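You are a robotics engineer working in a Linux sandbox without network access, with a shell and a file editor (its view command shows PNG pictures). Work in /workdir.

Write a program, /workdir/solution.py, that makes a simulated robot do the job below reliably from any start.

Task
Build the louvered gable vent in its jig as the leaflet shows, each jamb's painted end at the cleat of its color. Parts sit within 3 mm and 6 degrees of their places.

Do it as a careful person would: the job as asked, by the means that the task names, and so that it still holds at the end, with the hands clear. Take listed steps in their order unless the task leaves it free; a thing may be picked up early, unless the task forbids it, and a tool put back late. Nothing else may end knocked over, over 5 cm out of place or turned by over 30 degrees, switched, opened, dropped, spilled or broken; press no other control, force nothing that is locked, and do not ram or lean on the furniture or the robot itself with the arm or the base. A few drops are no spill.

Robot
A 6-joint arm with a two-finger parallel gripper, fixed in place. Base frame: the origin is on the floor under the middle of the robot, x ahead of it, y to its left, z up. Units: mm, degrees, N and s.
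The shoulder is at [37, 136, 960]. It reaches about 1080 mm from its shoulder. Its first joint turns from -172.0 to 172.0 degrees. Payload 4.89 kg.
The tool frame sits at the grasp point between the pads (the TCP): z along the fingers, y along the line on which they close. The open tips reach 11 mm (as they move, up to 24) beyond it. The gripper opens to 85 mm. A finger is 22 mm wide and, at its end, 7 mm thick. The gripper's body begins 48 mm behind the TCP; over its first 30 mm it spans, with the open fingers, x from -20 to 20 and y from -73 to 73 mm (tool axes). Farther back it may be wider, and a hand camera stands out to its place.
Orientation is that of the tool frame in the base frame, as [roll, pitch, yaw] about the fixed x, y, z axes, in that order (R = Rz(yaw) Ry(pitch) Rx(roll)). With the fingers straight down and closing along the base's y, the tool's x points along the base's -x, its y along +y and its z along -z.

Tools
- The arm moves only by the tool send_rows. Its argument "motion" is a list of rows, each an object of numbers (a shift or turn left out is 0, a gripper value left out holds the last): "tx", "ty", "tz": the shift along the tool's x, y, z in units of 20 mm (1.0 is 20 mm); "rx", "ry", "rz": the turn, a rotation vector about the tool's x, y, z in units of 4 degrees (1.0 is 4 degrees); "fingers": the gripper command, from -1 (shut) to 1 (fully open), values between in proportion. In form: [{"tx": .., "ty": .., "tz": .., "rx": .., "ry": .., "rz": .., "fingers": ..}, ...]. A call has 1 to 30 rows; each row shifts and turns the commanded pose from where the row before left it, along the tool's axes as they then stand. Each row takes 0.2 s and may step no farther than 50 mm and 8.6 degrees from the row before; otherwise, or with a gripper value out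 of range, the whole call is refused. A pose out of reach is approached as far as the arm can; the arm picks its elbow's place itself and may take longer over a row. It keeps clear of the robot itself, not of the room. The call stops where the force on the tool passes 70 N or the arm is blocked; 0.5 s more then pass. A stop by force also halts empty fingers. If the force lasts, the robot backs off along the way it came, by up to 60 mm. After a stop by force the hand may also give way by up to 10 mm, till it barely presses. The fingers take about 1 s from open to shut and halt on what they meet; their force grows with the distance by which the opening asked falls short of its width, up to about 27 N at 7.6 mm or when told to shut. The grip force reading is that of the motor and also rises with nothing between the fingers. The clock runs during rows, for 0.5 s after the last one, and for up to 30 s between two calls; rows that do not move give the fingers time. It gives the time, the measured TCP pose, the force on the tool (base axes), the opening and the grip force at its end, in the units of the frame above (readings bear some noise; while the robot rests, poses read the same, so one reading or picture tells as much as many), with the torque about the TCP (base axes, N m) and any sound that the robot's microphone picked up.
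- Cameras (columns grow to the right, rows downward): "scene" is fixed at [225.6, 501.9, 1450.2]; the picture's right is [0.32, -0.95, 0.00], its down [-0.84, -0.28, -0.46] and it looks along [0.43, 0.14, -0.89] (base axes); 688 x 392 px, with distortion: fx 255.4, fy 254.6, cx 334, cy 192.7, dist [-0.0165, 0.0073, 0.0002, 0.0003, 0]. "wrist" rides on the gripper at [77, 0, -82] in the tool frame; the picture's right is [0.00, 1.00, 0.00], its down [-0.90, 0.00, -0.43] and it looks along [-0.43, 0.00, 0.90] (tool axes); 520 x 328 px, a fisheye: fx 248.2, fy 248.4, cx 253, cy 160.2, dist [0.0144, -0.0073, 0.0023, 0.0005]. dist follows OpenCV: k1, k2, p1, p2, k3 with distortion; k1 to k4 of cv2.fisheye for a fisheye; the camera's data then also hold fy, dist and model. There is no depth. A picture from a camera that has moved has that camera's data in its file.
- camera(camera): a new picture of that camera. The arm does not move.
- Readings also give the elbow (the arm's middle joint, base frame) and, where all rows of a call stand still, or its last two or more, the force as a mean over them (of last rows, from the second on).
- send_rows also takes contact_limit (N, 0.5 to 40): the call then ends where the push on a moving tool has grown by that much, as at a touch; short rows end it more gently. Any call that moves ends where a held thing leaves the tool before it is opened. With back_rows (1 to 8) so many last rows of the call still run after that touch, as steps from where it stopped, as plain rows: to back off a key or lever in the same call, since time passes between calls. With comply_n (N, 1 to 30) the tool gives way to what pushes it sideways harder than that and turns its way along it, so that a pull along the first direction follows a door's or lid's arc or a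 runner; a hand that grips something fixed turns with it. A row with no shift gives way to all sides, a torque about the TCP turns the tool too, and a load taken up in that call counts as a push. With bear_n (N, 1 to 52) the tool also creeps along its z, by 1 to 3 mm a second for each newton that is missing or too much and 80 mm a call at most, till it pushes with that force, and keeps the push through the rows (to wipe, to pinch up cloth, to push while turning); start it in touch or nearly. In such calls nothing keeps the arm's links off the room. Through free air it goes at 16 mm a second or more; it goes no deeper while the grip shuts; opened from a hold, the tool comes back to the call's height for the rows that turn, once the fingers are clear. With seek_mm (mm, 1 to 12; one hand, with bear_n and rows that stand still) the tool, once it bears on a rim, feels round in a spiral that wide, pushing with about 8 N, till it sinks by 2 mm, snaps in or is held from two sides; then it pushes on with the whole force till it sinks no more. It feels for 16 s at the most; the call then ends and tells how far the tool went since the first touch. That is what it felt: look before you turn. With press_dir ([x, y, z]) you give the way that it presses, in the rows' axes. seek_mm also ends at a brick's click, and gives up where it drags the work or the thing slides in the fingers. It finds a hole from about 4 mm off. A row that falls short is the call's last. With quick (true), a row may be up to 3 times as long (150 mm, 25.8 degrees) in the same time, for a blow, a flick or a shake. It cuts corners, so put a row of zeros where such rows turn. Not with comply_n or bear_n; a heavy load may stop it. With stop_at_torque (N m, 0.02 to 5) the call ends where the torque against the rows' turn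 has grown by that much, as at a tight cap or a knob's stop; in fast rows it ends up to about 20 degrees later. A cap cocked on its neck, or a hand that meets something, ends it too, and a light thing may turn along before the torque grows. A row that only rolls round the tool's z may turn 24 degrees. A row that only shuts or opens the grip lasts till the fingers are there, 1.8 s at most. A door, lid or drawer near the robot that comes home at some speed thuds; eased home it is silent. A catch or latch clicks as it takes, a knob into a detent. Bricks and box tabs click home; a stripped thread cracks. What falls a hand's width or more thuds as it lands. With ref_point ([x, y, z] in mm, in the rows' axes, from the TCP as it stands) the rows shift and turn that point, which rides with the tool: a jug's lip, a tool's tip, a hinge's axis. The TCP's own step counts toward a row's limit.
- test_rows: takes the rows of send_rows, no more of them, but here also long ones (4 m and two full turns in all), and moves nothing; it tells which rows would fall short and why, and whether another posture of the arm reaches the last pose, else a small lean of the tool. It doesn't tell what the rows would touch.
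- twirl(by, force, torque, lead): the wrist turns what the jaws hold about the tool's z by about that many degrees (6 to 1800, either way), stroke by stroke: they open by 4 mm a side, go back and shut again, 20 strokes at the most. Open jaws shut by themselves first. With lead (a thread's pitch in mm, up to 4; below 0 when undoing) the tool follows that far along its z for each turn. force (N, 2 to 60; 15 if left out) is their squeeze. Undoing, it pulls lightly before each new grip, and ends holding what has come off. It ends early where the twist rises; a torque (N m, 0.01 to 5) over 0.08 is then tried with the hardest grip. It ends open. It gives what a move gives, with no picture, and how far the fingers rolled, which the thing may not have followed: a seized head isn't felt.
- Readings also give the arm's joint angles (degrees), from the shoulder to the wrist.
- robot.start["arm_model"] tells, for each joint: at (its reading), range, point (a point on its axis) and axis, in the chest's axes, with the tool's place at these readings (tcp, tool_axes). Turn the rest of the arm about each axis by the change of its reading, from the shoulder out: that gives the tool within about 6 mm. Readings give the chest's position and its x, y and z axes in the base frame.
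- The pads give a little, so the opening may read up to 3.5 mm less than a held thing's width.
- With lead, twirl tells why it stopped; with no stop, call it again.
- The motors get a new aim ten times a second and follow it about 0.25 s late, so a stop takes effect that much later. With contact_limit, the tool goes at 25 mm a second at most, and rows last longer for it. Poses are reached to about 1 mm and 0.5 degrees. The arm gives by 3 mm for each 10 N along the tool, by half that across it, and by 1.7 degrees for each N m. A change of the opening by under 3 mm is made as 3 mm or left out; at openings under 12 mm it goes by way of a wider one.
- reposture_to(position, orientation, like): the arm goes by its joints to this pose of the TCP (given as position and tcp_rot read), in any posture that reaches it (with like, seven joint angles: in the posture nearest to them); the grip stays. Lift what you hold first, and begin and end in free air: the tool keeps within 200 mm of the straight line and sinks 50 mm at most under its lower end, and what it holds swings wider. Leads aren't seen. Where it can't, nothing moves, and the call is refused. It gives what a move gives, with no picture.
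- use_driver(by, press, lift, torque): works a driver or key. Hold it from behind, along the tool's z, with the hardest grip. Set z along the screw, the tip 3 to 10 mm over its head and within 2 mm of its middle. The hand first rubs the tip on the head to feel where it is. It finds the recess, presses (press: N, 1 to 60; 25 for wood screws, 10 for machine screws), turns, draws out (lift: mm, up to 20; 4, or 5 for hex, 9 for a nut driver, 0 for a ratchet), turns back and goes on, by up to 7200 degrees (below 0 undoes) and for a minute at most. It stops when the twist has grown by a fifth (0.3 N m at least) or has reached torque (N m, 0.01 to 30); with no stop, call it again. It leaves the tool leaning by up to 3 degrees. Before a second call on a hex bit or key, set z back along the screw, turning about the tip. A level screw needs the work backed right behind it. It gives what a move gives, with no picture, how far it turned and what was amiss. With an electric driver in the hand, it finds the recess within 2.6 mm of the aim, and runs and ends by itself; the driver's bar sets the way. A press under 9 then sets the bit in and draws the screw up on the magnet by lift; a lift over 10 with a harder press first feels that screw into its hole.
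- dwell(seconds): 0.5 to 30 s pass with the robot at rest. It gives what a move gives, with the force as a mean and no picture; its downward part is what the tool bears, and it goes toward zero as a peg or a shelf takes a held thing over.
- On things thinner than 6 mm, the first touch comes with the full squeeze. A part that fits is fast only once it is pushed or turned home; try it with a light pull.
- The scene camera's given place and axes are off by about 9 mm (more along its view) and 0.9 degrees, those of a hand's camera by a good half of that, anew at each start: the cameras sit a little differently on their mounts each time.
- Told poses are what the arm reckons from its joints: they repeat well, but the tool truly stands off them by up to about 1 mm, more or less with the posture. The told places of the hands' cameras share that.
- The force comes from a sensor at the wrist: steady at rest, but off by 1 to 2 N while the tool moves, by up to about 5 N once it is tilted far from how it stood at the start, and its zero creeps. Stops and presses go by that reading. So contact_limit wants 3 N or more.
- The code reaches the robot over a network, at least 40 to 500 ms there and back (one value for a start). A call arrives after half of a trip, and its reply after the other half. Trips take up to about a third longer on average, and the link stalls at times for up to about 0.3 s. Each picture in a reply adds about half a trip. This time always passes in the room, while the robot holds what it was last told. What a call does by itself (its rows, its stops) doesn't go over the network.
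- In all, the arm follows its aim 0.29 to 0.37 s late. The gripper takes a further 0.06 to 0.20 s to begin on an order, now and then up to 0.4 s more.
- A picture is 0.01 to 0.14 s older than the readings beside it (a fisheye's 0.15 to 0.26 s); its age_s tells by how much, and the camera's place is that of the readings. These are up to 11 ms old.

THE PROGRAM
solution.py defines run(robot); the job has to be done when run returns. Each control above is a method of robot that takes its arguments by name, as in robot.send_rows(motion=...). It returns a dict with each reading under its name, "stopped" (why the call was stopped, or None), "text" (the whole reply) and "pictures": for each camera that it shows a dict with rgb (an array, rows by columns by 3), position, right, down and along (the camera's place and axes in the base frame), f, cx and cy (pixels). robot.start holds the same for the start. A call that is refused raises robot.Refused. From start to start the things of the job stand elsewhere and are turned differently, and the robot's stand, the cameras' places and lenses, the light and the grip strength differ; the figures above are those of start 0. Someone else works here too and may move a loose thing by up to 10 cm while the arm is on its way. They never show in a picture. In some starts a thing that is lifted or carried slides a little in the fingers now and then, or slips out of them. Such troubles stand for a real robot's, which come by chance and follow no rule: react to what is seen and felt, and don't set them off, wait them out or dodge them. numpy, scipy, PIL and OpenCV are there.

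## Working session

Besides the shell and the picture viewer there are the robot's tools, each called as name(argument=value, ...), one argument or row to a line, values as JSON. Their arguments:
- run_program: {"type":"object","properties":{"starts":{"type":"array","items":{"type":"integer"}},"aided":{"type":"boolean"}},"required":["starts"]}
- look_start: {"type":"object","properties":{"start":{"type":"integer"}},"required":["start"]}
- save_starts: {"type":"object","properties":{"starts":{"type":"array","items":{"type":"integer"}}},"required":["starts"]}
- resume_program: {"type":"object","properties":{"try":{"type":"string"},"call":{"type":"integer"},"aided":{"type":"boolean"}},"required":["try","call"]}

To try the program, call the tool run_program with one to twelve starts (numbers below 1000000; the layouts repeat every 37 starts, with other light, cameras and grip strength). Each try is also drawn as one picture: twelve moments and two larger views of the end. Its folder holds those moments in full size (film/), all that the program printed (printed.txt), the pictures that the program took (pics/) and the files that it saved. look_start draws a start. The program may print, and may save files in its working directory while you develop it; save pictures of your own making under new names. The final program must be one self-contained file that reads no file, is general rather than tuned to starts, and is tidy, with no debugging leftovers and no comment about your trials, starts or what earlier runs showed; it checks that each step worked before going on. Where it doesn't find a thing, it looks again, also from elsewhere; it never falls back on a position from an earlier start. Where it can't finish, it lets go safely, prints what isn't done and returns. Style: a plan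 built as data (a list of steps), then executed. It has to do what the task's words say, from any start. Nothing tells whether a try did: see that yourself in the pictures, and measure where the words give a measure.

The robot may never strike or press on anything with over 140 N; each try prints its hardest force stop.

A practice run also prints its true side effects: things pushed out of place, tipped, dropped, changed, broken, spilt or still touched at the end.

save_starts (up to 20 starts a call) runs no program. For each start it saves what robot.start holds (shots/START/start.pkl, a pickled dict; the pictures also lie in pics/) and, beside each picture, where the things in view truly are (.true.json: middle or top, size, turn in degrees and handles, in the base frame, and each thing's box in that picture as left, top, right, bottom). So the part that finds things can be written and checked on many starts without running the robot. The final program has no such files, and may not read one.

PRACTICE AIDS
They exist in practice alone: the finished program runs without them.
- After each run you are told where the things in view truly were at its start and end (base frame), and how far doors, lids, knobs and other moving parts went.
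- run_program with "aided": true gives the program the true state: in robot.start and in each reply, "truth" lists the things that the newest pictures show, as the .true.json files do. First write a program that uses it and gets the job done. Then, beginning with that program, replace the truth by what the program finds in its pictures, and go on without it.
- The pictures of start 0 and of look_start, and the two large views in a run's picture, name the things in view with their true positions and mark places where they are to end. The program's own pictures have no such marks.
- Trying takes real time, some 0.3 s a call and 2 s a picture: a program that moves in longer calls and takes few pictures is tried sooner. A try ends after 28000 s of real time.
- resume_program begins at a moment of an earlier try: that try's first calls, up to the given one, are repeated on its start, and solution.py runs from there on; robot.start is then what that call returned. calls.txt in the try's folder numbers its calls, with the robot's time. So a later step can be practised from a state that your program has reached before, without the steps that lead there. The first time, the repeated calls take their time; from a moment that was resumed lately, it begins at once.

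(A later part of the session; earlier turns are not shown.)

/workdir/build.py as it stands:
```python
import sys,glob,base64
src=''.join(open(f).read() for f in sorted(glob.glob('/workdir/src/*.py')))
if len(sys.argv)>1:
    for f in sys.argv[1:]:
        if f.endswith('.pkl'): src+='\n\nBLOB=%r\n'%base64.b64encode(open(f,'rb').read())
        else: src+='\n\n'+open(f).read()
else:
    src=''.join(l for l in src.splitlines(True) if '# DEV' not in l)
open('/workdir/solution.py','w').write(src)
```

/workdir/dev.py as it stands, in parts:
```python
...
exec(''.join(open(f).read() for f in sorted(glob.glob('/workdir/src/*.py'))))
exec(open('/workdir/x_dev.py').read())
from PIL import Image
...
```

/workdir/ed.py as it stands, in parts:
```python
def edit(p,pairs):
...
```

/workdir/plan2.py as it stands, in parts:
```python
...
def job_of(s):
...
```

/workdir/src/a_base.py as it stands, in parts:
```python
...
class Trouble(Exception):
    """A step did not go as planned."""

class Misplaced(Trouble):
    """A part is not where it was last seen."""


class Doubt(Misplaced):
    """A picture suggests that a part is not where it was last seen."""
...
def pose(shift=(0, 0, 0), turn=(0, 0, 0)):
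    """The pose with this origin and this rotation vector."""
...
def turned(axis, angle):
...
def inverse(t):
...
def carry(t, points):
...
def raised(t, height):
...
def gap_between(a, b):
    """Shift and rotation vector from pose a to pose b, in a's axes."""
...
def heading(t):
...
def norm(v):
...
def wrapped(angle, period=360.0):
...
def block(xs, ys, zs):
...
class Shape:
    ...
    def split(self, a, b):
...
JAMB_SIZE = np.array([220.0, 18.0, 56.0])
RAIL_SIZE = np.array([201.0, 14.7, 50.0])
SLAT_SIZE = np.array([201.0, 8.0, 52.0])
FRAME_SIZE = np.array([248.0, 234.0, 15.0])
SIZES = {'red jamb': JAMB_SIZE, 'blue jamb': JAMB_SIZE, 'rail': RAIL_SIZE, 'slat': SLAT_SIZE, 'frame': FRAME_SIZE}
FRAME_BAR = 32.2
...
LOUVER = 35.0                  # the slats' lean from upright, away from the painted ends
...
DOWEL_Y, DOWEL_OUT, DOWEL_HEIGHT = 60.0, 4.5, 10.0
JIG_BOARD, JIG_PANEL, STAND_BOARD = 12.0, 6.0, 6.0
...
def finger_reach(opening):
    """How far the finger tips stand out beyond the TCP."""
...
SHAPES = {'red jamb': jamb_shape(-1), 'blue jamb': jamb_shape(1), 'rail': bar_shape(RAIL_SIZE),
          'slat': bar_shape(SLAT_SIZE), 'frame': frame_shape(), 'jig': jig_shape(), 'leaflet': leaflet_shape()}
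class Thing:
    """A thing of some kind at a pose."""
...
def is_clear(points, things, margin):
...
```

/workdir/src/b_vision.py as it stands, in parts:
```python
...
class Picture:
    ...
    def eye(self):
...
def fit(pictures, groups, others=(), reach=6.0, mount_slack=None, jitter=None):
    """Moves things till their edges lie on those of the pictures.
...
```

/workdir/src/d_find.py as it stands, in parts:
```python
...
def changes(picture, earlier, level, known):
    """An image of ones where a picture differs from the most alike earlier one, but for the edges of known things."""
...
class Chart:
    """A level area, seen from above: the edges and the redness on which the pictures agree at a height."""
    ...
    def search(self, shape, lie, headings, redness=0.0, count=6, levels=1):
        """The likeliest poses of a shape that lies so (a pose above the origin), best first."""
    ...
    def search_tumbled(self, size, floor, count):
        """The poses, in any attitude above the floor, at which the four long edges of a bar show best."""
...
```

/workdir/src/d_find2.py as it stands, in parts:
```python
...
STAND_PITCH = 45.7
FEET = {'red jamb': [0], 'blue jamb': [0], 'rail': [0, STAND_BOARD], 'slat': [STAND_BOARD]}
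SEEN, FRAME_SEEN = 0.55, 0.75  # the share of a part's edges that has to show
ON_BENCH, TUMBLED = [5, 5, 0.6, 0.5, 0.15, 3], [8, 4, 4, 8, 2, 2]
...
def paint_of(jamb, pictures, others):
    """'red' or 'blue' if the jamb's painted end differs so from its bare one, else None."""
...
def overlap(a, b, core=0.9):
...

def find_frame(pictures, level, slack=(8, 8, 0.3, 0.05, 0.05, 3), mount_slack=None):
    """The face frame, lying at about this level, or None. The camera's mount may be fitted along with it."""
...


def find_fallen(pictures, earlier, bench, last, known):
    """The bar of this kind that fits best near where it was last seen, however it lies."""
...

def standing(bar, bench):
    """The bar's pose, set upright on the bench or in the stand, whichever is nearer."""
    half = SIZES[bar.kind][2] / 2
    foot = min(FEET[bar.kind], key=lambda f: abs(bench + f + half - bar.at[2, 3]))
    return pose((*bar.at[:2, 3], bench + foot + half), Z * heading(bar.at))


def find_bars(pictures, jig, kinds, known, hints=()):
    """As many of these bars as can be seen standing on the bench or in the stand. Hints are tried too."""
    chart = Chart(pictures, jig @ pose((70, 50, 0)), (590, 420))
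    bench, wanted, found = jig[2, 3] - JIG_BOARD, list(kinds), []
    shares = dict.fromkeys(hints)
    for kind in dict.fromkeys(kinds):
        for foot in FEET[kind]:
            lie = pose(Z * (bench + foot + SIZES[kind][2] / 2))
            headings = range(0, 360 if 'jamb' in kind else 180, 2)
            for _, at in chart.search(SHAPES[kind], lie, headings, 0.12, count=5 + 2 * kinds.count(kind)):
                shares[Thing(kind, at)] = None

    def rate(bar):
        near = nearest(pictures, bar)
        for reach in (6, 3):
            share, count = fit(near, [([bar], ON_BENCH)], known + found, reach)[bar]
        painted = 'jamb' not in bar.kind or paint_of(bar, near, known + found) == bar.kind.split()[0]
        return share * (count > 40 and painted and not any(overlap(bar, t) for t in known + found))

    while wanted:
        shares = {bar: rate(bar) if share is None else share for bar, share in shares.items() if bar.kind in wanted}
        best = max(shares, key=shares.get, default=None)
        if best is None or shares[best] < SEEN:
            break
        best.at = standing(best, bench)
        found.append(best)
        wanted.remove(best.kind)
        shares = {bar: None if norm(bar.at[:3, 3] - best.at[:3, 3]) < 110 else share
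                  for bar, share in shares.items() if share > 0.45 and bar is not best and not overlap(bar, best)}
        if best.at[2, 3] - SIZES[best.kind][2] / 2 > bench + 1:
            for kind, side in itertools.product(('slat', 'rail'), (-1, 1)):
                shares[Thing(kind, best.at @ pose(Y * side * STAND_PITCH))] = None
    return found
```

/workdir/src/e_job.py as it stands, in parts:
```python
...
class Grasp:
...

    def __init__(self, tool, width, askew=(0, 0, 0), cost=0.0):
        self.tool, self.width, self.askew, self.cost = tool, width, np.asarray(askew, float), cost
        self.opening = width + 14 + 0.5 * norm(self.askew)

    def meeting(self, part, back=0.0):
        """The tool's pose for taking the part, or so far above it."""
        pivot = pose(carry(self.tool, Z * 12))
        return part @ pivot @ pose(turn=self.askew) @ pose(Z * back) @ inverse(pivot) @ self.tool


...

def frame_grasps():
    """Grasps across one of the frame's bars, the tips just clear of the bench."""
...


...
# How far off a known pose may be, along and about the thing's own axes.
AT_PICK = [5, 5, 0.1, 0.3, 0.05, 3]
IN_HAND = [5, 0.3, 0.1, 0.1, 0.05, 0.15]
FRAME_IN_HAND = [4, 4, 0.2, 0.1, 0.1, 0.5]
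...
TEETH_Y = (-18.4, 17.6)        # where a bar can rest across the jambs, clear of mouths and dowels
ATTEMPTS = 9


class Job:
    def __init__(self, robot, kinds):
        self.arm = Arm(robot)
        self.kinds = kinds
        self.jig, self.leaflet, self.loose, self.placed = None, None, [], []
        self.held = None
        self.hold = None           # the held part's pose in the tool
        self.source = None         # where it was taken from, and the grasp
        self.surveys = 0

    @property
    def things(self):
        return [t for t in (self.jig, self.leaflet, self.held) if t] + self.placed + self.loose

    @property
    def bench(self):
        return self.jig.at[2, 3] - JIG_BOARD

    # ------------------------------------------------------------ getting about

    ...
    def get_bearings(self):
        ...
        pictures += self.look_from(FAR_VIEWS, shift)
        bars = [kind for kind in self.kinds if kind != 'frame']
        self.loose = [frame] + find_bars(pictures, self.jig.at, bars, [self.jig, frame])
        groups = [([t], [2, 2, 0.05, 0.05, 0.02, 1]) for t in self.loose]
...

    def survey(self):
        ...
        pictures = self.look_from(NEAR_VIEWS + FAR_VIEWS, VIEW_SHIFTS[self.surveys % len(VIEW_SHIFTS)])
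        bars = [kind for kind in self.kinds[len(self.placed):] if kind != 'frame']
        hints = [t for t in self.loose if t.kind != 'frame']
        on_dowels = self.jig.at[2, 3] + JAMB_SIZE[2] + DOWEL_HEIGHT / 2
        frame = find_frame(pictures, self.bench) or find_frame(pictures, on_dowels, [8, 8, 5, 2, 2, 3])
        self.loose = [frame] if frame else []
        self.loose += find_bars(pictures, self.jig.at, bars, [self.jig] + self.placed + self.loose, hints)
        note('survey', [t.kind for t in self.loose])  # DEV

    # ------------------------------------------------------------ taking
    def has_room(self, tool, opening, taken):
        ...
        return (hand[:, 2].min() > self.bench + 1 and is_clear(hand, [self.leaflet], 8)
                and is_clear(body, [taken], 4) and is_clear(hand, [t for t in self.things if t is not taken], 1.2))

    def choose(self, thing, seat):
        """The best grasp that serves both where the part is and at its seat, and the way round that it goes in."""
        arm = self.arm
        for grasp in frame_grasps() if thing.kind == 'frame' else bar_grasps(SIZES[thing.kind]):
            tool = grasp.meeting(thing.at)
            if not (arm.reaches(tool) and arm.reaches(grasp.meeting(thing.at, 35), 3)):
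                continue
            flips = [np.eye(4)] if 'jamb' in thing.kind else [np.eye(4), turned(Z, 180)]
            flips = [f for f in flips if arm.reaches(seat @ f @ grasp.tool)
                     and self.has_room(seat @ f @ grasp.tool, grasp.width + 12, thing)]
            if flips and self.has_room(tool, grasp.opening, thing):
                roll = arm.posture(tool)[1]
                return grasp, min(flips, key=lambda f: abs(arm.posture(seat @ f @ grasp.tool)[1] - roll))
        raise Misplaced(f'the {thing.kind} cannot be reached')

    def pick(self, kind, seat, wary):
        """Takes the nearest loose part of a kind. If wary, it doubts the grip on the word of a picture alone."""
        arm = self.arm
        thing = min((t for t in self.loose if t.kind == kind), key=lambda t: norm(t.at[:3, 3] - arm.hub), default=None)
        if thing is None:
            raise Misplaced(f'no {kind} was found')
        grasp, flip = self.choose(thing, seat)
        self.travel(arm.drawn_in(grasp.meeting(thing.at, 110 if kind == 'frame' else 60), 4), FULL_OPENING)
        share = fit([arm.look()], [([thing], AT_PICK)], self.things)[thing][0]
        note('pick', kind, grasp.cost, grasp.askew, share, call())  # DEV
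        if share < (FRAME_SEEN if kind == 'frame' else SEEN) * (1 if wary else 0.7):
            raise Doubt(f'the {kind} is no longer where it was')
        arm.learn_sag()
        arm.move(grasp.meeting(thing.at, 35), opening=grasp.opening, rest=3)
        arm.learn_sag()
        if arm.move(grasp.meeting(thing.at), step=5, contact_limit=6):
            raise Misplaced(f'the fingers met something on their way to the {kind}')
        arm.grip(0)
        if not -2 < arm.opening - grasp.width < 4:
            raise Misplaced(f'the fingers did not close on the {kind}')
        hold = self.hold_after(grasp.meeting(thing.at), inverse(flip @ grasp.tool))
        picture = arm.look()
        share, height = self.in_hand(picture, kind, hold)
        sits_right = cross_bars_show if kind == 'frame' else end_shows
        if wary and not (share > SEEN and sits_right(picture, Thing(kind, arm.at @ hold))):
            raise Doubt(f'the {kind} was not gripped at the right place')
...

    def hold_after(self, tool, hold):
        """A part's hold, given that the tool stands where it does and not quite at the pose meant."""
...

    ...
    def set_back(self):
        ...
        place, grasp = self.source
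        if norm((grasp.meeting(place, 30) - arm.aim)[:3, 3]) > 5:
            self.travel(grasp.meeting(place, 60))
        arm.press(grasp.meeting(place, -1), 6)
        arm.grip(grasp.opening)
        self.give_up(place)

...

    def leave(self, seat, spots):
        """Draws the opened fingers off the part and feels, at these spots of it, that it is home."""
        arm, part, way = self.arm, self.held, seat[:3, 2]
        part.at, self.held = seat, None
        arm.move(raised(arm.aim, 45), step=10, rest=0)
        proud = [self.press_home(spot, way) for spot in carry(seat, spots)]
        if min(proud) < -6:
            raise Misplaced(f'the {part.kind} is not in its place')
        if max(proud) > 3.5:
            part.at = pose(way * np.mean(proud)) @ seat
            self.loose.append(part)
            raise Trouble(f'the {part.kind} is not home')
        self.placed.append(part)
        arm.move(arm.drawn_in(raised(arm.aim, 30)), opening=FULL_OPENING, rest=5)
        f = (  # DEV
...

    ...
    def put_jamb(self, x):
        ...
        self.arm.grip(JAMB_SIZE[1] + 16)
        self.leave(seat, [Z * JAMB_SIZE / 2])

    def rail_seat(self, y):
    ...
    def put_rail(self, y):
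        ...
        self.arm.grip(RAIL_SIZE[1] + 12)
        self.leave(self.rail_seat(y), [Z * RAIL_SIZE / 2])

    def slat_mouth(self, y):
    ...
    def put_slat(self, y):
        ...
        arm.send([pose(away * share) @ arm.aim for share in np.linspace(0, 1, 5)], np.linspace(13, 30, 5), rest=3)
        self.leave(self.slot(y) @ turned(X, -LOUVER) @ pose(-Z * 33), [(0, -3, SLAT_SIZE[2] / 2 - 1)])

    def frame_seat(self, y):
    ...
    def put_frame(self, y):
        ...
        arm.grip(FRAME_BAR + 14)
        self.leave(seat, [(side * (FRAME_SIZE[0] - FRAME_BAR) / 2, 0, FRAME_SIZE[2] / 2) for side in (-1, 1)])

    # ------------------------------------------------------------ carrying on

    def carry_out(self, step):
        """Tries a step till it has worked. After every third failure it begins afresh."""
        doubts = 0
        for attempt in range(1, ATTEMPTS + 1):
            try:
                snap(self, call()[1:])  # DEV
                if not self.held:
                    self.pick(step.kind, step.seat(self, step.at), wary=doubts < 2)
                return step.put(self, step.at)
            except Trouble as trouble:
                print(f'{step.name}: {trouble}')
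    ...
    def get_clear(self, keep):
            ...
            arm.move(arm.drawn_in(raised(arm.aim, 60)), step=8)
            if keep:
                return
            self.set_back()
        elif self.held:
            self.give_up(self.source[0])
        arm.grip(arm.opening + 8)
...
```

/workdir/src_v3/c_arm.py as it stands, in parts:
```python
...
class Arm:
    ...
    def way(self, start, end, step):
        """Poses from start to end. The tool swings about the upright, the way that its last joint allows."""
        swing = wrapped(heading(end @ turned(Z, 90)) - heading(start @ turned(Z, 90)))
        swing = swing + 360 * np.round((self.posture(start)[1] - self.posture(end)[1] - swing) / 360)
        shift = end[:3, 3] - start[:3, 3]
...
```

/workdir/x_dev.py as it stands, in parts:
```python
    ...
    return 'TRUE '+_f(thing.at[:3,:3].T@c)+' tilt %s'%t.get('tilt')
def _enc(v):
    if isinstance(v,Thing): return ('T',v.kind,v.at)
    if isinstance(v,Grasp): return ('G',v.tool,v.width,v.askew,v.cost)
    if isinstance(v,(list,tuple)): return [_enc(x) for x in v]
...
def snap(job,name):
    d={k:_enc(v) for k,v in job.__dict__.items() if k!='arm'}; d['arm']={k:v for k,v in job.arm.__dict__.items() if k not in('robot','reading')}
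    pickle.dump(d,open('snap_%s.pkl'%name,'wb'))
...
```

```bash
cd /workdir && python - <<'EOF'
from ed import edit
s=open('src/d_find2.py').read()
i=s.index('def find_fallen')
s=s[:i]+'''def standing(bar, bench):
    """The bar's pose, set upright on the bench or in the stand, whichever is nearer."""
    half = SIZES[bar.kind][2] / 2
    foot = min(FEET[bar.kind], key=lambda f: abs(bench + f + half - bar.at[2, 3]))
    return pose((*bar.at[:2, 3], bench + foot + half), Z * heading(bar.at))


def stands(bar, bench):
    shift, turn = gap_between(bar.at, standing(bar, bench))
    return norm(shift) < 4 and abs(turn[0]) < 5 and abs(turn[1]) < 2


def is_likely(bar, pictures, bench, known):
    """Whether a bar is clear of what is known to be there and, if it is a jamb, shows its paint."""
    core = 0.9 if stands(bar, bench) else 0.1
    return (carry(bar.at, bar.shape.corners)[:, 2].min() > bench - 5 and not any(overlap(bar, t, core) for t in known)
            and ('jamb' not in bar.kind or paint_of(bar, pictures, known) == bar.kind.split()[0]))


def find_bars(pictures, jig, kinds, known, hints=(), least=SEEN):
    """As many of these bars as can be seen standing on the bench or in the stand. Hints are tried too."""
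    chart = Chart(pictures, jig @ pose((70, 50, 0)), (590, 420))
    bench, wanted, found = jig[2, 3] - JIG_BOARD, list(kinds), []
    shares = dict.fromkeys(Thing(t.kind, t.at) for t in hints)
    for kind in dict.fromkeys(kinds):
        for foot in FEET[kind]:
            lie = pose(Z * (bench + foot + SIZES[kind][2] / 2))
            headings = range(0, 360 if 'jamb' in kind else 180, 2)
            for _, at in chart.search(SHAPES[kind], lie, headings, 0.12, count=5 + 2 * kinds.count(kind)):
                shares[Thing(kind, at)] = None

    def rate(bar):
        near = nearest(pictures, bar)
        for reach in (6, 3):
            share, count = fit(near, [([bar], ON_BENCH)], known + found, reach)[bar]
        return share * (count > 40 and is_likely(bar, near, bench, known + found))

    while wanted:
        shares = {bar: rate(bar) if share is None else share for bar, share in shares.items() if bar.kind in wanted}
        best = max(shares, key=shares.get, default=None)
        if best is None or shares[best] < least:
            break
        note('   found', best.kind, shares[best], stands(best, bench)) if shares[best] < 0.72 or not stands(best, bench) else 0  # DEV
        found.append(best)
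        wanted.remove(best.kind)
        shares = {bar: None if norm(bar.at[:3, 3] - best.at[:3, 3]) < 110 else share
                  for bar, share in shares.items() if share > 0.45 and bar is not best}
        if stands(best, bench):
            best.at = standing(best, bench)
            if best.at[2, 3] - SIZES[best.kind][2] / 2 > bench + 1:
                for kind, side in itertools.product(('slat', 'rail'), (-1, 1)):
                    shares[Thing(kind, best.at @ pose(Y * side * STAND_PITCH))] = None
    return found


def find_fallen(pictures, earlier, bench, last, known):
    """The bar that fits best near where one was last seen, however it lies, or None. The jig is the first known."""
    near, rated = nearest(pictures, last, 7), {}
    chart = Chart(near, pose((*last.at[:2, 3], 0)), (230, 230), {p: changes(p, earlier, bench, known[1:]) for p in near})
    starts = chart.search_tumbled(SIZES[last.kind], bench, 12)
    flips = [turned(axis, 180) for axis in ((0 * X, X, Y, Z) if 'jamb' in last.kind else (0 * X, X))]
    for _ in range(2):
        for at, flip in itertools.product(starts, flips):
            bar = Thing(last.kind, at @ flip)
            if bar.at[2, 2] > (-0.6 if 'jamb' in bar.kind else 0):
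                for reach, slack in ((10, [15, 1, 1, 1, 0.5, 0.5]), (5, TUMBLED), (3, TUMBLED)):
                    share, count = fit(near, [([bar], slack)], known, reach)[bar]
                if is_likely(bar, near, bench, known):
                    rated[bar] = count * (share - 0.5)
                    find_fallen.log.append((rated[bar], share, count, bar))  # DEV
        if not rated:
            return None
        best = max(rated, key=rated.get)
        starts = [best.at @ pose(X * shift, X * roll) for shift in (-14, 0, 14) for roll in (-14, 0, 14)]
    return best
find_fallen.log = []  # DEV
'''
open('src/d_find2.py','w').write(s)
edit('d_find2.py',[("SEEN, FRAME_SEEN = 0.55, 0.75  # the share of a part's edges that has to show","SEEN, SURE, FRAME_SEEN = 0.55, 0.72, 0.75      # the share of a part's edges that has to show")])
edit('c_arm.py',[("""        swing = wrapped(heading(end @ turned(Z, 90)) - heading(start @ turned(Z, 90)))
""","""        swing = 2 * np.degrees(np.arctan2(*Rotation.from_matrix(end[:3, :3] @ start[:3, :3].T).as_quat()[2:]))
""")])
edit('e_job.py',[
('''    def __init__(self, tool, width, askew=(0, 0, 0), cost=0.0):
        self.tool, self.width, self.askew, self.cost = tool, width, np.asarray(askew, float), cost
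        self.opening = width + 14 + 0.5 * norm(self.askew)
''','''    def __init__(self, tool, width, askew=(0, 0, 0), cost=0.0, play=14.0, up=Z):
        self.tool, self.width, self.askew, self.cost, self.up = tool, width, np.asarray(askew, float), cost, up
        self.opening = width + play + 0.5 * norm(self.askew)
'''),
('''        """The tool's pose for taking the part, or so far above it."""''','''        """The tool's pose for taking the part, or so far short of it."""'''),
('''pose(Z * back) @ inverse(pivot) @ self.tool
''','''pose(self.up * back) @ inverse(pivot) @ self.tool

    def is_from_above(self, part):
        return part[2, :3] @ self.up > 0.5

    def lifting(self, part, height):
        """The tool's pose with the part lifted by that much."""
        return self.meeting(part, height) if self.is_from_above(part) else raised(self.meeting(part), height)
'''),
('''def frame_grasps():''','''def flat_grasps(size):
    """Grasps across the breadth of a bar that lies on its side."""
    grasps = []
    for face, side, along, depth, play, lean in itertools.product(
            (1, -1), (0, 180), (0, 20, -20, 40, -40, 78, -78), {size[1] - 1.5, 6.5, 4}, (12, 5), range(-24, 25, 8)):
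        tips = turned(X, -90 * face) @ pose((along, 0, size[1] / 2 - depth), Z * side) @ DOWN
        cost = 0.3 * abs(along) + 100 / depth + 100 / play + 2 * abs(lean)
        grasps.append(Grasp(tips @ pose(-Z * finger_reach(size[2])), size[2], (lean, 0, 0), cost, play, face * Y))
    return sorted(grasps, key=lambda g: g.cost)


def frame_grasps():'''),
("AT_PICK = [5, 5, 0.1, 0.3, 0.05, 3]\n","AT_PICK, LYING = [5, 5, 0.1, 0.3, 0.05, 3], [5, 0.3, 5, 0.3, 3, 0.1]\n"),
('''ATTEMPTS = 9
''','''ATTEMPTS = 9

# Where a fallen bar is laid so that it juts out over the jig's near side: on the cleats or on the jambs.
LEDGES = {'red jamb': (20, -122, 16), 'blue jamb': (20, -122, 16), 'rail': (0, -103, 56), 'slat': (0, -103, 56)}

# A slat slides on from where the hand sets it. Pats on these spots tell that a part is home.
SLIDE = pose(-Z * SLAT_SIZE / 2) @ turned(X, -LOUVER) @ pose(-Z * 33)
PATS = {'red jamb': [Z * JAMB_SIZE / 2], 'blue jamb': [Z * JAMB_SIZE / 2], 'rail': [Z * RAIL_SIZE / 2],
        'slat': [(0, -3, SLAT_SIZE[2] / 2 - 1)],
        'frame': [(side * (FRAME_SIZE[0] - FRAME_BAR) / 2, 0, FRAME_SIZE[2] / 2) for side in (-1, 1)]}
'''),
('''        self.surveys = 0
''','''        self.lost = []             # bars as they were last seen
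        self.blocked = []          # where the fingers met something that the pictures did not tell of
        self.first_pictures, self.surveys = [], 0
'''),
('''        bars = [kind for kind in self.kinds if kind != 'frame']
''','''        self.first_pictures = pictures
        bars = [kind for kind in self.kinds if kind != 'frame']
'''),
('''        bars = [kind for kind in self.kinds[len(self.placed):] if kind != 'frame']
        hints = [t for t in self.loose if t.kind != 'frame']
        on_dowels = self.jig.at[2, 3] + JAMB_SIZE[2] + DOWEL_HEIGHT / 2
        frame = find_frame(pictures, self.bench) or find_frame(pictures, on_dowels, [8, 8, 5, 2, 2, 3])
        self.loose = [frame] if frame else []
        self.loose += find_bars(pictures, self.jig.at, bars, [self.jig] + self.placed + self.loose, hints)
        note('survey', [t.kind for t in self.loose])  # DEV
''','''        before = [t for t in self.lost + self.loose if t.kind != 'frame']
        frames = (find_frame(pictures, self.bench + height, [8, 8, 12, 6, 6, 3]) for height in (70, 10, 30, 50))
        frame = find_frame(pictures, self.bench) or next(filter(None, frames), None)
        self.loose = [frame] if frame else []
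        self.loose += find_bars(pictures, self.jig.at, self.missing(), self.known, before, SURE)
        self.lost = [t for t in before if t.kind in self.missing() and not any(lies_at(bar, t.at) for bar in self.loose)]
        if self.missing():
            fallen = [find_fallen(pictures, self.first_pictures, self.bench, t, self.known) for t in self.lost[-3:]]
            self.loose += find_bars(pictures, self.jig.at, self.missing(), self.known, before + [t for t in fallen if t])
        self.lost = [t for t in self.lost if t.kind in self.missing()]
        note('survey', self.missing(), [(t.kind, attitude(t), true_gap(t)) for t in self.loose if t.at[2, 2] < 0.9999 or t.at[2, 3] > 778], call())  # DEV

    def missing(self):
        """The kinds of the bars whose places are not known."""
        left = collections.Counter(self.kinds) - collections.Counter(t.kind for t in self.placed + self.loose)
        return [kind for kind in left.elements() if kind != 'frame']
'''),
('''    @property
    def things(self):
        return [t for t in (self.jig, self.leaflet, self.held) if t] + self.placed + self.loose
''','''    @property
    def known(self):
        return [self.jig] + self.placed + self.loose

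    @property
    def things(self):
        return self.known + [t for t in (self.leaflet, self.held) if t]
'''),
("""is_clear(hand, [t for t in self.things if t is not taken], 1.2))
""","""is_clear(hand, [t for t in self.things if t is not taken], 1.2))

    def can_take(self, thing, grasp):
        tool = grasp.meeting(thing.at)
        return (self.arm.reaches(tool) and self.arm.reaches(grasp.meeting(thing.at, 35), 3)
                and all(norm(tool[:3, 3] - spot) > 12 for spot in self.blocked) and self.has_room(tool, grasp.opening, thing))

    def can_set(self, thing, grasp, seat):
        return self.arm.reaches(seat @ grasp.tool) and self.has_room(seat @ grasp.tool, grasp.width + 12, thing)
"""),
])
s=open('src/e_job.py').read()
i=s.index('    def choose('); j=s.index('    def hold_after')
s=s[:i]+'''    def choose(self, thing, seat):
        """The best grasp that serves both where the part is and at its seat, and the way round that it goes in."""
        flips = [np.eye(4)] if 'jamb' in thing.kind else [np.eye(4), turned(Z, 180)]
        for grasp in frame_grasps() if thing.kind == 'frame' else bar_grasps(SIZES[thing.kind]):
            serving = [f for f in flips if self.can_set(thing, grasp, seat @ f)] if self.can_take(thing, grasp) else []
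            if serving:
                roll = self.arm.posture(grasp.meeting(thing.at))[1]
                return grasp, min(serving, key=lambda f: abs(self.arm.posture(seat @ f @ grasp.tool)[1] - roll))
        return None

    def next_part(self, kind):
        """The nearest loose part of a kind; one that has fallen comes first."""
        parts = [t for t in self.loose if t.kind == kind]
        if not parts:
            raise Trouble(f'no {kind} was found')
        return min(parts, key=lambda t: (kind in FEET and stands(t, self.bench), norm(t.at[:3, 3] - self.arm.hub)))

    def close_on(self, thing, grasp, wary):
        """Looks at a part from close by and grips it. If wary, it gives up on the word of a picture alone."""
        arm, kind = self.arm, thing.kind
        self.travel(arm.drawn_in(grasp.meeting(thing.at, 110 if kind == 'frame' else 60), 4),
                    FULL_OPENING if grasp.is_from_above(thing.at) else grasp.opening)
        share = fit([arm.look()], [([thing], AT_PICK if thing.at[2, 2] > 0.7 else LYING)], self.things)[thing][0]
        note('pick', kind, grasp.cost, grasp.askew, share, call())  # DEV
        if share < (FRAME_SEEN if kind == 'frame' else SEEN) * (1 if wary else 0.7):
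            raise Doubt(f'the {kind} is no longer where it was')
        arm.learn_sag()
        arm.move(grasp.meeting(thing.at, 35), opening=grasp.opening, rest=3)
        arm.learn_sag()
        if arm.move(grasp.meeting(thing.at), step=5, contact_limit=6):
            self.blocked.append(grasp.meeting(thing.at)[:3, 3])
            raise Trouble(f'the fingers met something on their way to the {kind}')
        arm.grip(0)
        if not -2 < arm.opening - grasp.width < 4:
            raise Trouble(f'the fingers did not close on the {kind}')

    def lift(self, thing, grasp, hold):
        self.loose.remove(thing)
        self.held, self.hold, self.source = thing, hold, (thing.at, grasp)
        self.arm.move(grasp.lifting(thing.at, 60 if 0.5 < thing.at[2, 2] < 0.95 else 30), step=6)
        self.mind_grip()

    def pick(self, thing, seat, wary):
        """Takes a loose part so that it can be set in its seat."""
        arm, kind = self.arm, thing.kind
        choice = self.choose(thing, seat) if thing.at[2, 2] > 0.5 else None
        if not choice and kind in LEDGES:
            self.lay_out(thing, wary)
            choice = self.choose(thing, seat)
        if not choice:
            raise Trouble(f'the {kind} cannot be reached')
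        grasp, flip = choice
        self.close_on(thing, grasp, wary)
        hold = self.hold_after(grasp.meeting(thing.at), inverse(flip @ grasp.tool))
        picture = arm.look()
        share, height = self.in_hand(picture, kind, hold)
        sits_right = cross_bars_show if kind == 'frame' else end_shows
        if wary and not (share > SEEN and sits_right(picture, Thing(kind, arm.at @ hold))):
            raise Doubt(f'the {kind} was not gripped at the right place')
        self.lift(thing, grasp, hold)
        sunk = height - self.in_hand(arm.look(), kind, hold)[1]
        note('   lifted', share, sunk, arm.opening)  # DEV
        if wary and sunk > 14:
            self.set_back()
            raise Doubt(f'the {kind} slid too far in the fingers')

    def lay_out(self, bar, wary):
        """Lays a fallen bar on its ledge, the top towards the robot, so that its faces can be gripped from the side."""
        arm = self.arm
        ledge = self.jig.at @ pose(LEDGES[bar.kind] + Z * SIZES[bar.kind][1] / 2)
        for grasp, swing in itertools.product(flat_grasps(SIZES[bar.kind]), (0, 180)):
            laid = ledge @ turned(Z, swing) @ turned(X, 90 * grasp.up[1])
            top_in_front = laid[:3, 2] @ ledge[:3, 1] < 0
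            if (grasp.is_from_above(bar.at) and (top_in_front or 'jamb' not in bar.kind)
                    and self.can_take(bar, grasp) and self.can_set(bar, grasp, laid)):
                break
        else:
            raise Trouble(f'the {bar.kind} cannot be reached')
        self.close_on(bar, grasp, wary)
        self.lift(bar, grasp, self.hold_after(grasp.meeting(bar.at), inverse(grasp.tool)))
        self.travel(self.tool_for(raised(laid, 30)))
        arm.learn_sag()
        early = (  # DEV
        arm.press(self.tool_for(raised(laid, -1)), 4)
        )  # DEV
        self.mind_grip()
        arm.grip(grasp.width + 12)
        self.give_up(laid if top_in_front else laid @ turned(X, 180))
        arm.move(raised(arm.aim, 70), step=12, opening=grasp.width + 12)
        f = (  # DEV
        fit([arm.look()], [([bar], LYING)], self.things)
        )  # DEV
        note('   laid', early, f[bar], gap_between(laid, bar.at)[0], true_gap(bar), call())  # DEV

'''+s[j:]
open('src/e_job.py','w').write(s)
edit('e_job.py',[
('''        if norm((grasp.meeting(place, 30) - arm.aim)[:3, 3]) > 5:
            self.travel(grasp.meeting(place, 60))
        arm.press(grasp.meeting(place, -1), 6)
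''','''        if norm((grasp.lifting(place, 30) - arm.aim)[:3, 3]) > 5:
            self.travel(grasp.lifting(place, 60))
        arm.press(grasp.lifting(place, -1), 6)
'''),
('''    def leave(self, seat, spots):
        """Draws the opened fingers off the part and feels, at these spots of it, that it is home."""
        arm, part, way = self.arm, self.held, seat[:3, 2]
        part.at, self.held = seat, None
        arm.move(raised(arm.aim, 45), step=10, rest=0)
        proud = [self.press_home(spot, way) for spot in carry(seat, spots)]
        if min(proud) < -6:
            raise Misplaced(f'the {part.kind} is not in its place')
        if max(proud) > 3.5:
            part.at = pose(way * np.mean(proud)) @ seat
            self.loose.append(part)
            raise Trouble(f'the {part.kind} is not home')
        self.placed.append(part)
''','''    def confirm(self, part, home):
        """Pats a part to feel that it is home, and counts it as placed."""
        arm, way = self.arm, home[:3, 2]
        proud = [self.press_home(spot, way) for spot in carry(home, PATS[part.kind])]
        if min(proud) < -6 or max(proud) > 3.5:
            raise Trouble(f'the {part.kind} is not home')
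        part.at = home
        self.loose.remove(part)
        self.placed.append(part)
'''),
("""        self.leave(seat, [Z * JAMB_SIZE / 2])
""",""),
("""        self.leave(self.rail_seat(y), [Z * RAIL_SIZE / 2])
""",""),
("""        self.leave(self.slot(y) @ turned(X, -LOUVER) @ pose(-Z * 33), [(0, -3, SLAT_SIZE[2] / 2 - 1)])
""",""),
("""        self.leave(seat, [(side * (FRAME_SIZE[0] - FRAME_BAR) / 2, 0, FRAME_SIZE[2] / 2) for side in (-1, 1)])
""",""),
('''    def carry_out(self, step):
        """Tries a step till it has worked. After every third failure it begins afresh."""
        doubts = 0
''','''    def home(self, step):
        return step.seat(self, step.at) @ (SLIDE if step.kind == 'slat' else np.eye(4))

    def attempt(self, step, wary):
        part = self.held or self.next_part(step.kind)
        if not self.held and lies_at(part, self.home(step)):
            self.travel(self.arm.drawn_in(raised(pose(part.at[:3, 3], Z * heading(self.jig.at)) @ DOWN, 100)))
        else:
            if not self.held:
                self.pick(part, step.seat(self, step.at), wary)
            step.put(self, step.at)
            self.give_up(self.home(step))
            self.arm.move(raised(self.arm.aim, 45), step=10, rest=0)
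        self.confirm(part, self.home(step))

    def carry_out(self, step):
        """Tries a step till it has worked. After every third failure it begins afresh."""
        doubts, self.blocked = 0, []
'''),
('''                if not self.held:
                    self.pick(step.kind, step.seat(self, step.at), wary=doubts < 2)
                return step.put(self, step.at)
''','''                return self.attempt(step, wary=doubts < 2)
'''),
("""            if keep:
""","""            if keep and self.source[1].up[2]:
"""),
("self.give_up(self.source[0])","self.give_up(arm.at @ self.hold)"),
])
edit('a_base.py',[('''class Misplaced(Trouble):
    """A part is not where it was last seen."""


class Doubt(Misplaced):''','''class Doubt(Trouble):''')])
edit('d_find2.py',[('''def find_frame(''','''def lies_at(part, place):
    """Whether a part is at this place, whichever way round (a jamb: the right way round)."""
    flips = [0 * X] if 'jamb' in part.kind else [0 * X, X, Y, Z]
    corners = block(*np.outer(SIZES[part.kind], (-0.5, 0.5)))
    return any(norm(carry(part.at @ turned(axis, 180), corners) - carry(place, corners)).max() < 5 for axis in flips)


def find_frame(''')])
s=open('x_dev.py').read()
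s=s.replace("def _enc(v):","def attitude(b): return 'at %s head %.0f pitch %.0f roll %.0f'%(_f(b.at[:3,3]),heading(b.at),np.degrees(np.arcsin(b.at[2,0])),np.degrees(np.arctan2(b.at[2,1],b.at[2,2])))\ndef _enc(v):")
s=s.replace("v.askew,v.cost)","v.askew,v.cost,v.opening-v.width-.5*norm(v.askew),v.up)").replace("if k!='arm'}; d['arm']","if k not in('arm','first_pictures')}; d['arm']")
open('x_dev.py','w').write(s)
EOF
grep -n "Misplaced" src/*.py
cat > x_drop.py <<'EOF'
ATTEMPTS=5
CHANCE=0.7
class Dropper(Rec):
    def __init__(s,r):
        Rec.__init__(s,r); s.rng=np.random.default_rng(int(r.start['pictures']['scene']['rgb'].sum())); s.left=None; s.job=None; s.done=set()
    def send_rows(s,motion,**k):
        job=s.job; n=len(job.placed)
        if job.held is not None and n not in s.done and s.log[-1][0] and s.left is None:
            s.done.add(n)
            if s.rng.random()<CHANCE: s.left=int(s.rng.integers(3,22) if s.rng.random()<.7 else s.rng.integers(22,95))
        if s.left is not None and job.held is not None and job.is_holding() and not k and 'fingers' not in motion[0]:
            if s.left<=len(motion):
                r=Rec.__getattr__(s,'send_rows'); o=r(motion=motion[:max(s.left,1)]); s.left=None
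                if o['stopped']: return o
                roll=s.rng.choice([0,1,-1,1,-1])*s.rng.uniform(.6,1.6)*(o['position'][2]>850 and job.held.kind!='frame')
                note('DROP',job.held.kind,o['position'],roll*20)
                r(motion=[{'rx':roll}]*5+[{'fingers':2*(o['finger_gap']+14)/85-1},{},{}])
                o=dict(r(motion=[{'tz':-.3},{'tz':-.3}]+[{'rx':-roll,'fingers':-1}]*5))
                o['stopped']='stopped in row 1: the held thing left the tool; the commanded pose is now the measured one'
                return o
        if s.left is not None: s.left-=len(motion)
        if job.held is None: s.left=None
        return Rec.__getattr__(s,'send_rows')(motion=motion,**k)
run_job=run; job_init=Job.__init__
def init(job,robot,kinds): robot.job=job; job_init(job,robot,kinds)
Job.__init__=init
def run(robot):
    global REC,NOTES
    NOTES=open('notes.txt','w')
    robot=REC=Dropper(robot)
    try: run_job(robot)
    finally: robot.save()
EOF
cat > t2.py <<'EOF'
from plan2 import *
# offline: can a bar on its ledge be taken from the side in every layout?
for s in range(37):
    job=job_of(s); line=[]
    for st in PLAN[:8]:
        t=job.next_part(st.kind); seat=st.seat(job,st.at)
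        if st in (PLAN[0],PLAN[1],PLAN[3],PLAN[7]):
            ledge=job.jig.at@pose(LEDGES[t.kind]+Z*SIZES[t.kind][1]/2)
            t.at=ledge@turned(X,90); c=job.choose(t,seat)
            line.append('NONE' if not c else 'c%d %s r%d'%(c[0].cost,c[0].askew[[0,2]].astype(int),job.arm.posture(c[0].meeting(t.at))[1]))
        job.loose.remove(t); t.at=job.home(st); job.placed.append(t)
    if s%4==0 or 'NONE' in line: print(s,line,flush=True)
EOF
OMP_NUM_THREADS=1 python t2.py
```

```text
0 ['c61 [-16   0] r85', 'c61 [-16   0] r-97', 'c9 [0 0] r-90', 'c9 [0 0] r-90']
4 ['c61 [-16   0] r84', 'c61 [-16   0] r-99', 'c9 [0 0] r-90', 'c9 [0 0] r-90']
8 ['c61 [-16   0] r86', 'c61 [-16   0] r-97', 'c9 [0 0] r-90', 'c9 [0 0] r-90']
12 ['c61 [-16   0] r-92', 'c61 [-16   0] r90', 'c9 [0 0] r-90', 'c9 [0 0] r-90']
16 ['c61 [-16   0] r-91', 'c61 [-16   0] r91', 'c9 [0 0] r-90', 'c9 [0 0] r-90']
20 ['c61 [-16   0] r89', 'c61 [-16   0] r-93', 'c9 [0 0] r-90', 'c9 [0 0] r-90']
24 ['c61 [-16   0] r86', 'c61 [-16   0] r-96', 'c9 [0 0] r-90', 'c9 [0 0] r-90']
28 ['c61 [-16   0] r88', 'c61 [-16   0] r-94', 'c9 [0 0] r-90', 'c9 [0 0] r-90']
32 ['c61 [-16   0] r89', 'c61 [-16   0] r-93', 'c9 [0 0] r-90', 'c9 [0 0] r-90']
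33 ['c61 [-16   0] r84', 'c61 [-16   0] r84', 'NONE', 'c9 [0 0] r-90']
36 ['c61 [-16   0] r84', 'c61 [-16   0] r-100', 'c9 [0 0] r-90', 'c9 [0 0] r-90']
```

```bash
cd /workdir && python build.py x_dev.py x_drop.py && python -c "import solution"
```

```text
(no output)
```

run_program(
  starts=[1,2,3,4],
  aided=true,
)

```text
start 1: the program ran to its end; ended at 772 s after 292 calls; force stops 0; side effects: none; picture: runs/026_start1/film.png
truly, at the start (base frame, mm): red tipped jamb middle [294.0, 627.0, 773.0], turned -57.0 degrees; blue tipped jamb middle [591.0, 453.0, 773.0], turned -52.0 degrees; louver slat middle [606.0, 217.0, 772.0], turned -36.0 degrees; louver slat middle [633.0, 255.0, 772.0], turned -36.0 degrees; louver slat middle [660.0, 292.0, 772.0], turned -36.0 degrees; louver slat middle [687.0, 329.0, 772.0], turned -36.0 degrees; thick frame rail middle [714.0, 367.0, 771.0], turned -36.0 degrees; thick frame rail middle [840.0, 457.0, 765.0], turned 141.0 degrees; face frame middle [181.0, 768.0, 747.0], turned 53.0 degrees; slat stand middle [674.0, 311.0, 751.0], turned -36.0 degrees; red test cap middle [839.0, 7.0, 752.0], turned -133.0 degrees
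truly, at the end (base frame, mm): red tipped jamb middle [373.0, 615.0, 785.0], turned -43.0 degrees; blue tipped jamb middle [522.0, 478.0, 785.0], turned -43.0 degrees; louver slat middle [606.0, 217.0, 772.0], turned -36.0 degrees; louver slat middle [633.0, 255.0, 772.0], turned -36.0 degrees; louver slat middle [660.0, 292.0, 772.0], turned -36.0 degrees; louver slat middle [687.0, 329.0, 772.0], turned -36.0 degrees; thick frame rail middle [377.0, 470.0, 815.0], turned 137.0 degrees; thick frame rail middle [840.0, 457.0, 765.0], turned 141.0 degrees; face frame middle [181.0, 768.0, 747.0], turned 53.0 degrees
blue tipped jamb: the arm stopped in row 1: the held thing left the tool; the commanded pose is now the measured one
blue tipped jamb: the blue jamb does not go down
rail at the painted ends: the arm stopped in row 1: the held thing left the tool; the commanded pose is now the measured one
rail at the painted ends: the fingers did not close on the rail
rail at the painted ends: the rail is no longer where it was
rail at the painted ends: the rail is no longer where it was
rail at the painted ends: the fingers did not close on the rail
Stopped: given up after 5 attempts.
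Not done: rail at the painted ends, rail at the bare ends, first slat, second slat, third slat, fourth slat, face frame.

start 2: the program ran to its end; ended at 765 s after 247 calls; force stops 0; side effects: none; picture: runs/026_start2/film.png
truly, at the start (base frame, mm): red tipped jamb middle [497.0, 627.0, 773.0], turned -47.0 degrees; blue tipped jamb middle [821.0, 522.0, 773.0], turned -146.0 degrees; louver slat middle [703.0, 207.0, 772.0], turned -42.0 degrees; louver slat middle [734.0, 241.0, 772.0], turned -42.0 degrees; louver slat middle [765.0, 275.0, 772.0], turned -42.0 degrees; louver slat middle [796.0, 309.0, 772.0], turned -42.0 degrees; thick frame rail middle [826.0, 343.0, 771.0], turned -42.0 degrees; thick frame rail middle [995.0, 375.0, 765.0], turned -44.0 degrees; face frame middle [405.0, 804.0, 747.0], turned -130.0 degrees
truly, at the end (base frame, mm): red tipped jamb middle [525.0, 416.0, 777.0], turned -33.0 degrees; blue tipped jamb middle [821.0, 522.0, 773.0], turned -146.0 degrees; louver slat middle [703.0, 207.0, 772.0], turned -42.0 degrees; louver slat middle [734.0, 241.0, 772.0], turned -42.0 degrees; louver slat middle [765.0, 275.0, 772.0], turned -42.0 degrees; louver slat middle [796.0, 309.0, 772.0], turned -42.0 degrees; thick frame rail middle [826.0, 343.0, 771.0], turned -42.0 degrees; thick frame rail middle [995.0, 375.0, 765.0], turned -44.0 degrees; face frame middle [405.0, 804.0, 747.0], turned -130.0 degrees; slat stand middle [780.0, 292.0, 751.0], turned -42.0 degrees
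red tipped jamb: the arm stopped in row 1: the held thing left the tool; the commanded pose is now the measured one
red tipped jamb: the fingers met something on their way to the red jamb
red tipped jamb: the fingers met something on their way to the red jamb
red tipped jamb: the fingers met something on their way to the red jamb
red tipped jamb: the fingers met something on their way to the red jamb
Stopped: given up after 5 attempts.
Not done: red tipped jamb, blue tipped jamb, rail at the painted ends, rail at the bare ends, first slat, second slat, third slat, fourth slat, face frame.

start 3: the program ran to its end; ended at 1007 s after 379 calls; force stops 0; side effects: none; picture: runs/026_start3/film.png
truly, at the start (base frame, mm): red tipped jamb middle [288.0, 619.0, 773.0], turned -47.0 degrees; blue tipped jamb middle [645.0, 480.0, 773.0], turned -44.0 degrees; louver slat middle [597.0, 209.0, 772.0], turned -50.0 degrees; louver slat middle [632.0, 239.0, 772.0], turned -50.0 degrees; louver slat middle [668.0, 268.0, 772.0], turned -50.0 degrees; louver slat middle [703.0, 298.0, 772.0], turned -50.0 degrees; thick frame rail middle [818.0, 431.0, 765.0], turned 137.0 degrees; thick frame rail middle [773.0, 357.0, 771.0], turned -50.0 degrees; face frame middle [219.0, 794.0, 747.0], turned -51.0 degrees; slat stand middle [685.0, 283.0, 751.0], turned -50.0 degrees; red test cap middle [822.0, -2.0, 752.0], turned -134.0 degrees
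truly, at the end (base frame, mm): red tipped jamb middle [368.0, 616.0, 785.0], turned -44.0 degrees; blue tipped jamb middle [514.0, 476.0, 785.0], turned -44.0 degrees; louver slat middle [597.0, 209.0, 772.0], turned -50.0 degrees; louver slat middle [632.0, 239.0, 772.0], turned -50.0 degrees; louver slat middle [668.0, 268.0, 772.0], turned -50.0 degrees; louver slat middle [703.0, 298.0, 772.0], turned -50.0 degrees; thick frame rail middle [369.0, 471.0, 815.0], turned -38.0 degrees; face frame middle [219.0, 794.0, 747.0], turned -51.0 degrees; slat stand middle [685.0, 283.0, 751.0], turned -50.0 degrees
red tipped jamb: the arm stopped in row 1: the held thing left the tool; the commanded pose is now the measured one
rail at the painted ends: the arm stopped in row 1: the held thing left the tool; the commanded pose is now the measured one
rail at the bare ends: the arm stopped in row 1: the held thing left the tool; the commanded pose is now the measured one
rail at the bare ends: the fingers did not close on the rail
rail at the bare ends: the fingers did not close on the rail
rail at the bare ends: the fingers met something on their way to the rail
rail at the bare ends: no rail was found
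Stopped: given up after 5 attempts.
Not done: rail at the bare ends, first slat, second slat, third slat, fourth slat, face frame.

start 4: the program ran to its end; ended at 468 s after 172 calls; force stops 2, the hardest at 106 N; side effects: none; picture: runs/026_start4/film.png
truly, at the start (base frame, mm): red tipped jamb middle [357.0, 672.0, 773.0], turned 148.0 degrees; blue tipped jamb middle [551.0, 413.0, 773.0], turned -40.0 degrees; louver slat middle [668.0, 224.0, 772.0], turned -27.0 degrees; louver slat middle [689.0, 265.0, 772.0], turned -27.0 degrees; louver slat middle [710.0, 306.0, 772.0], turned -27.0 degrees; louver slat middle [731.0, 347.0, 772.0], turned -27.0 degrees; thick frame rail middle [752.0, 388.0, 771.0], turned -27.0 degrees; thick frame rail middle [872.0, 516.0, 765.0], turned 160.0 degrees; face frame middle [215.0, 783.0, 747.0], turned -40.0 degrees; slat stand middle [721.0, 327.0, 751.0], turned -27.0 degrees
truly, at the end (base frame, mm): red tipped jamb middle [427.0, 509.0, 772.0], turned 173.0 degrees; blue tipped jamb middle [522.0, 358.0, 773.0], turned -88.0 degrees; louver slat middle [668.0, 224.0, 772.0], turned -27.0 degrees; louver slat middle [689.0, 265.0, 772.0], turned -27.0 degrees; louver slat middle [711.0, 306.0, 772.0], turned -26.0 degrees; louver slat middle [731.0, 347.0, 772.0], turned -27.0 degrees; thick frame rail middle [752.0, 388.0, 771.0], turned -27.0 degrees; thick frame rail middle [872.0, 516.0, 765.0], turned 160.0 degrees; face frame middle [215.0, 783.0, 747.0], turned -40.0 degrees
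red tipped jamb: the arm stopped in row 1: the held thing left the tool; the commanded pose is now the measured one
red tipped jamb: the fingers did not close on the red jamb
red tipped jamb: the fingers did not close on the red jamb
red tipped jamb: the arm stopped in row 18: the force on the tool passed its limit at 82 N (the readings are from after the stop); the commanded pose is now the measured one
Stopped: the arm stopped in row 12: the force on the tool passed its limit at 106 N (the readings are from after the stop); the commanded pose is now the measured one.
Not done: red tipped jamb, blue tipped jamb, rail at the painted ends, rail at the bare ends, first slat, second slat, third slat, fourth slat, face frame.
```

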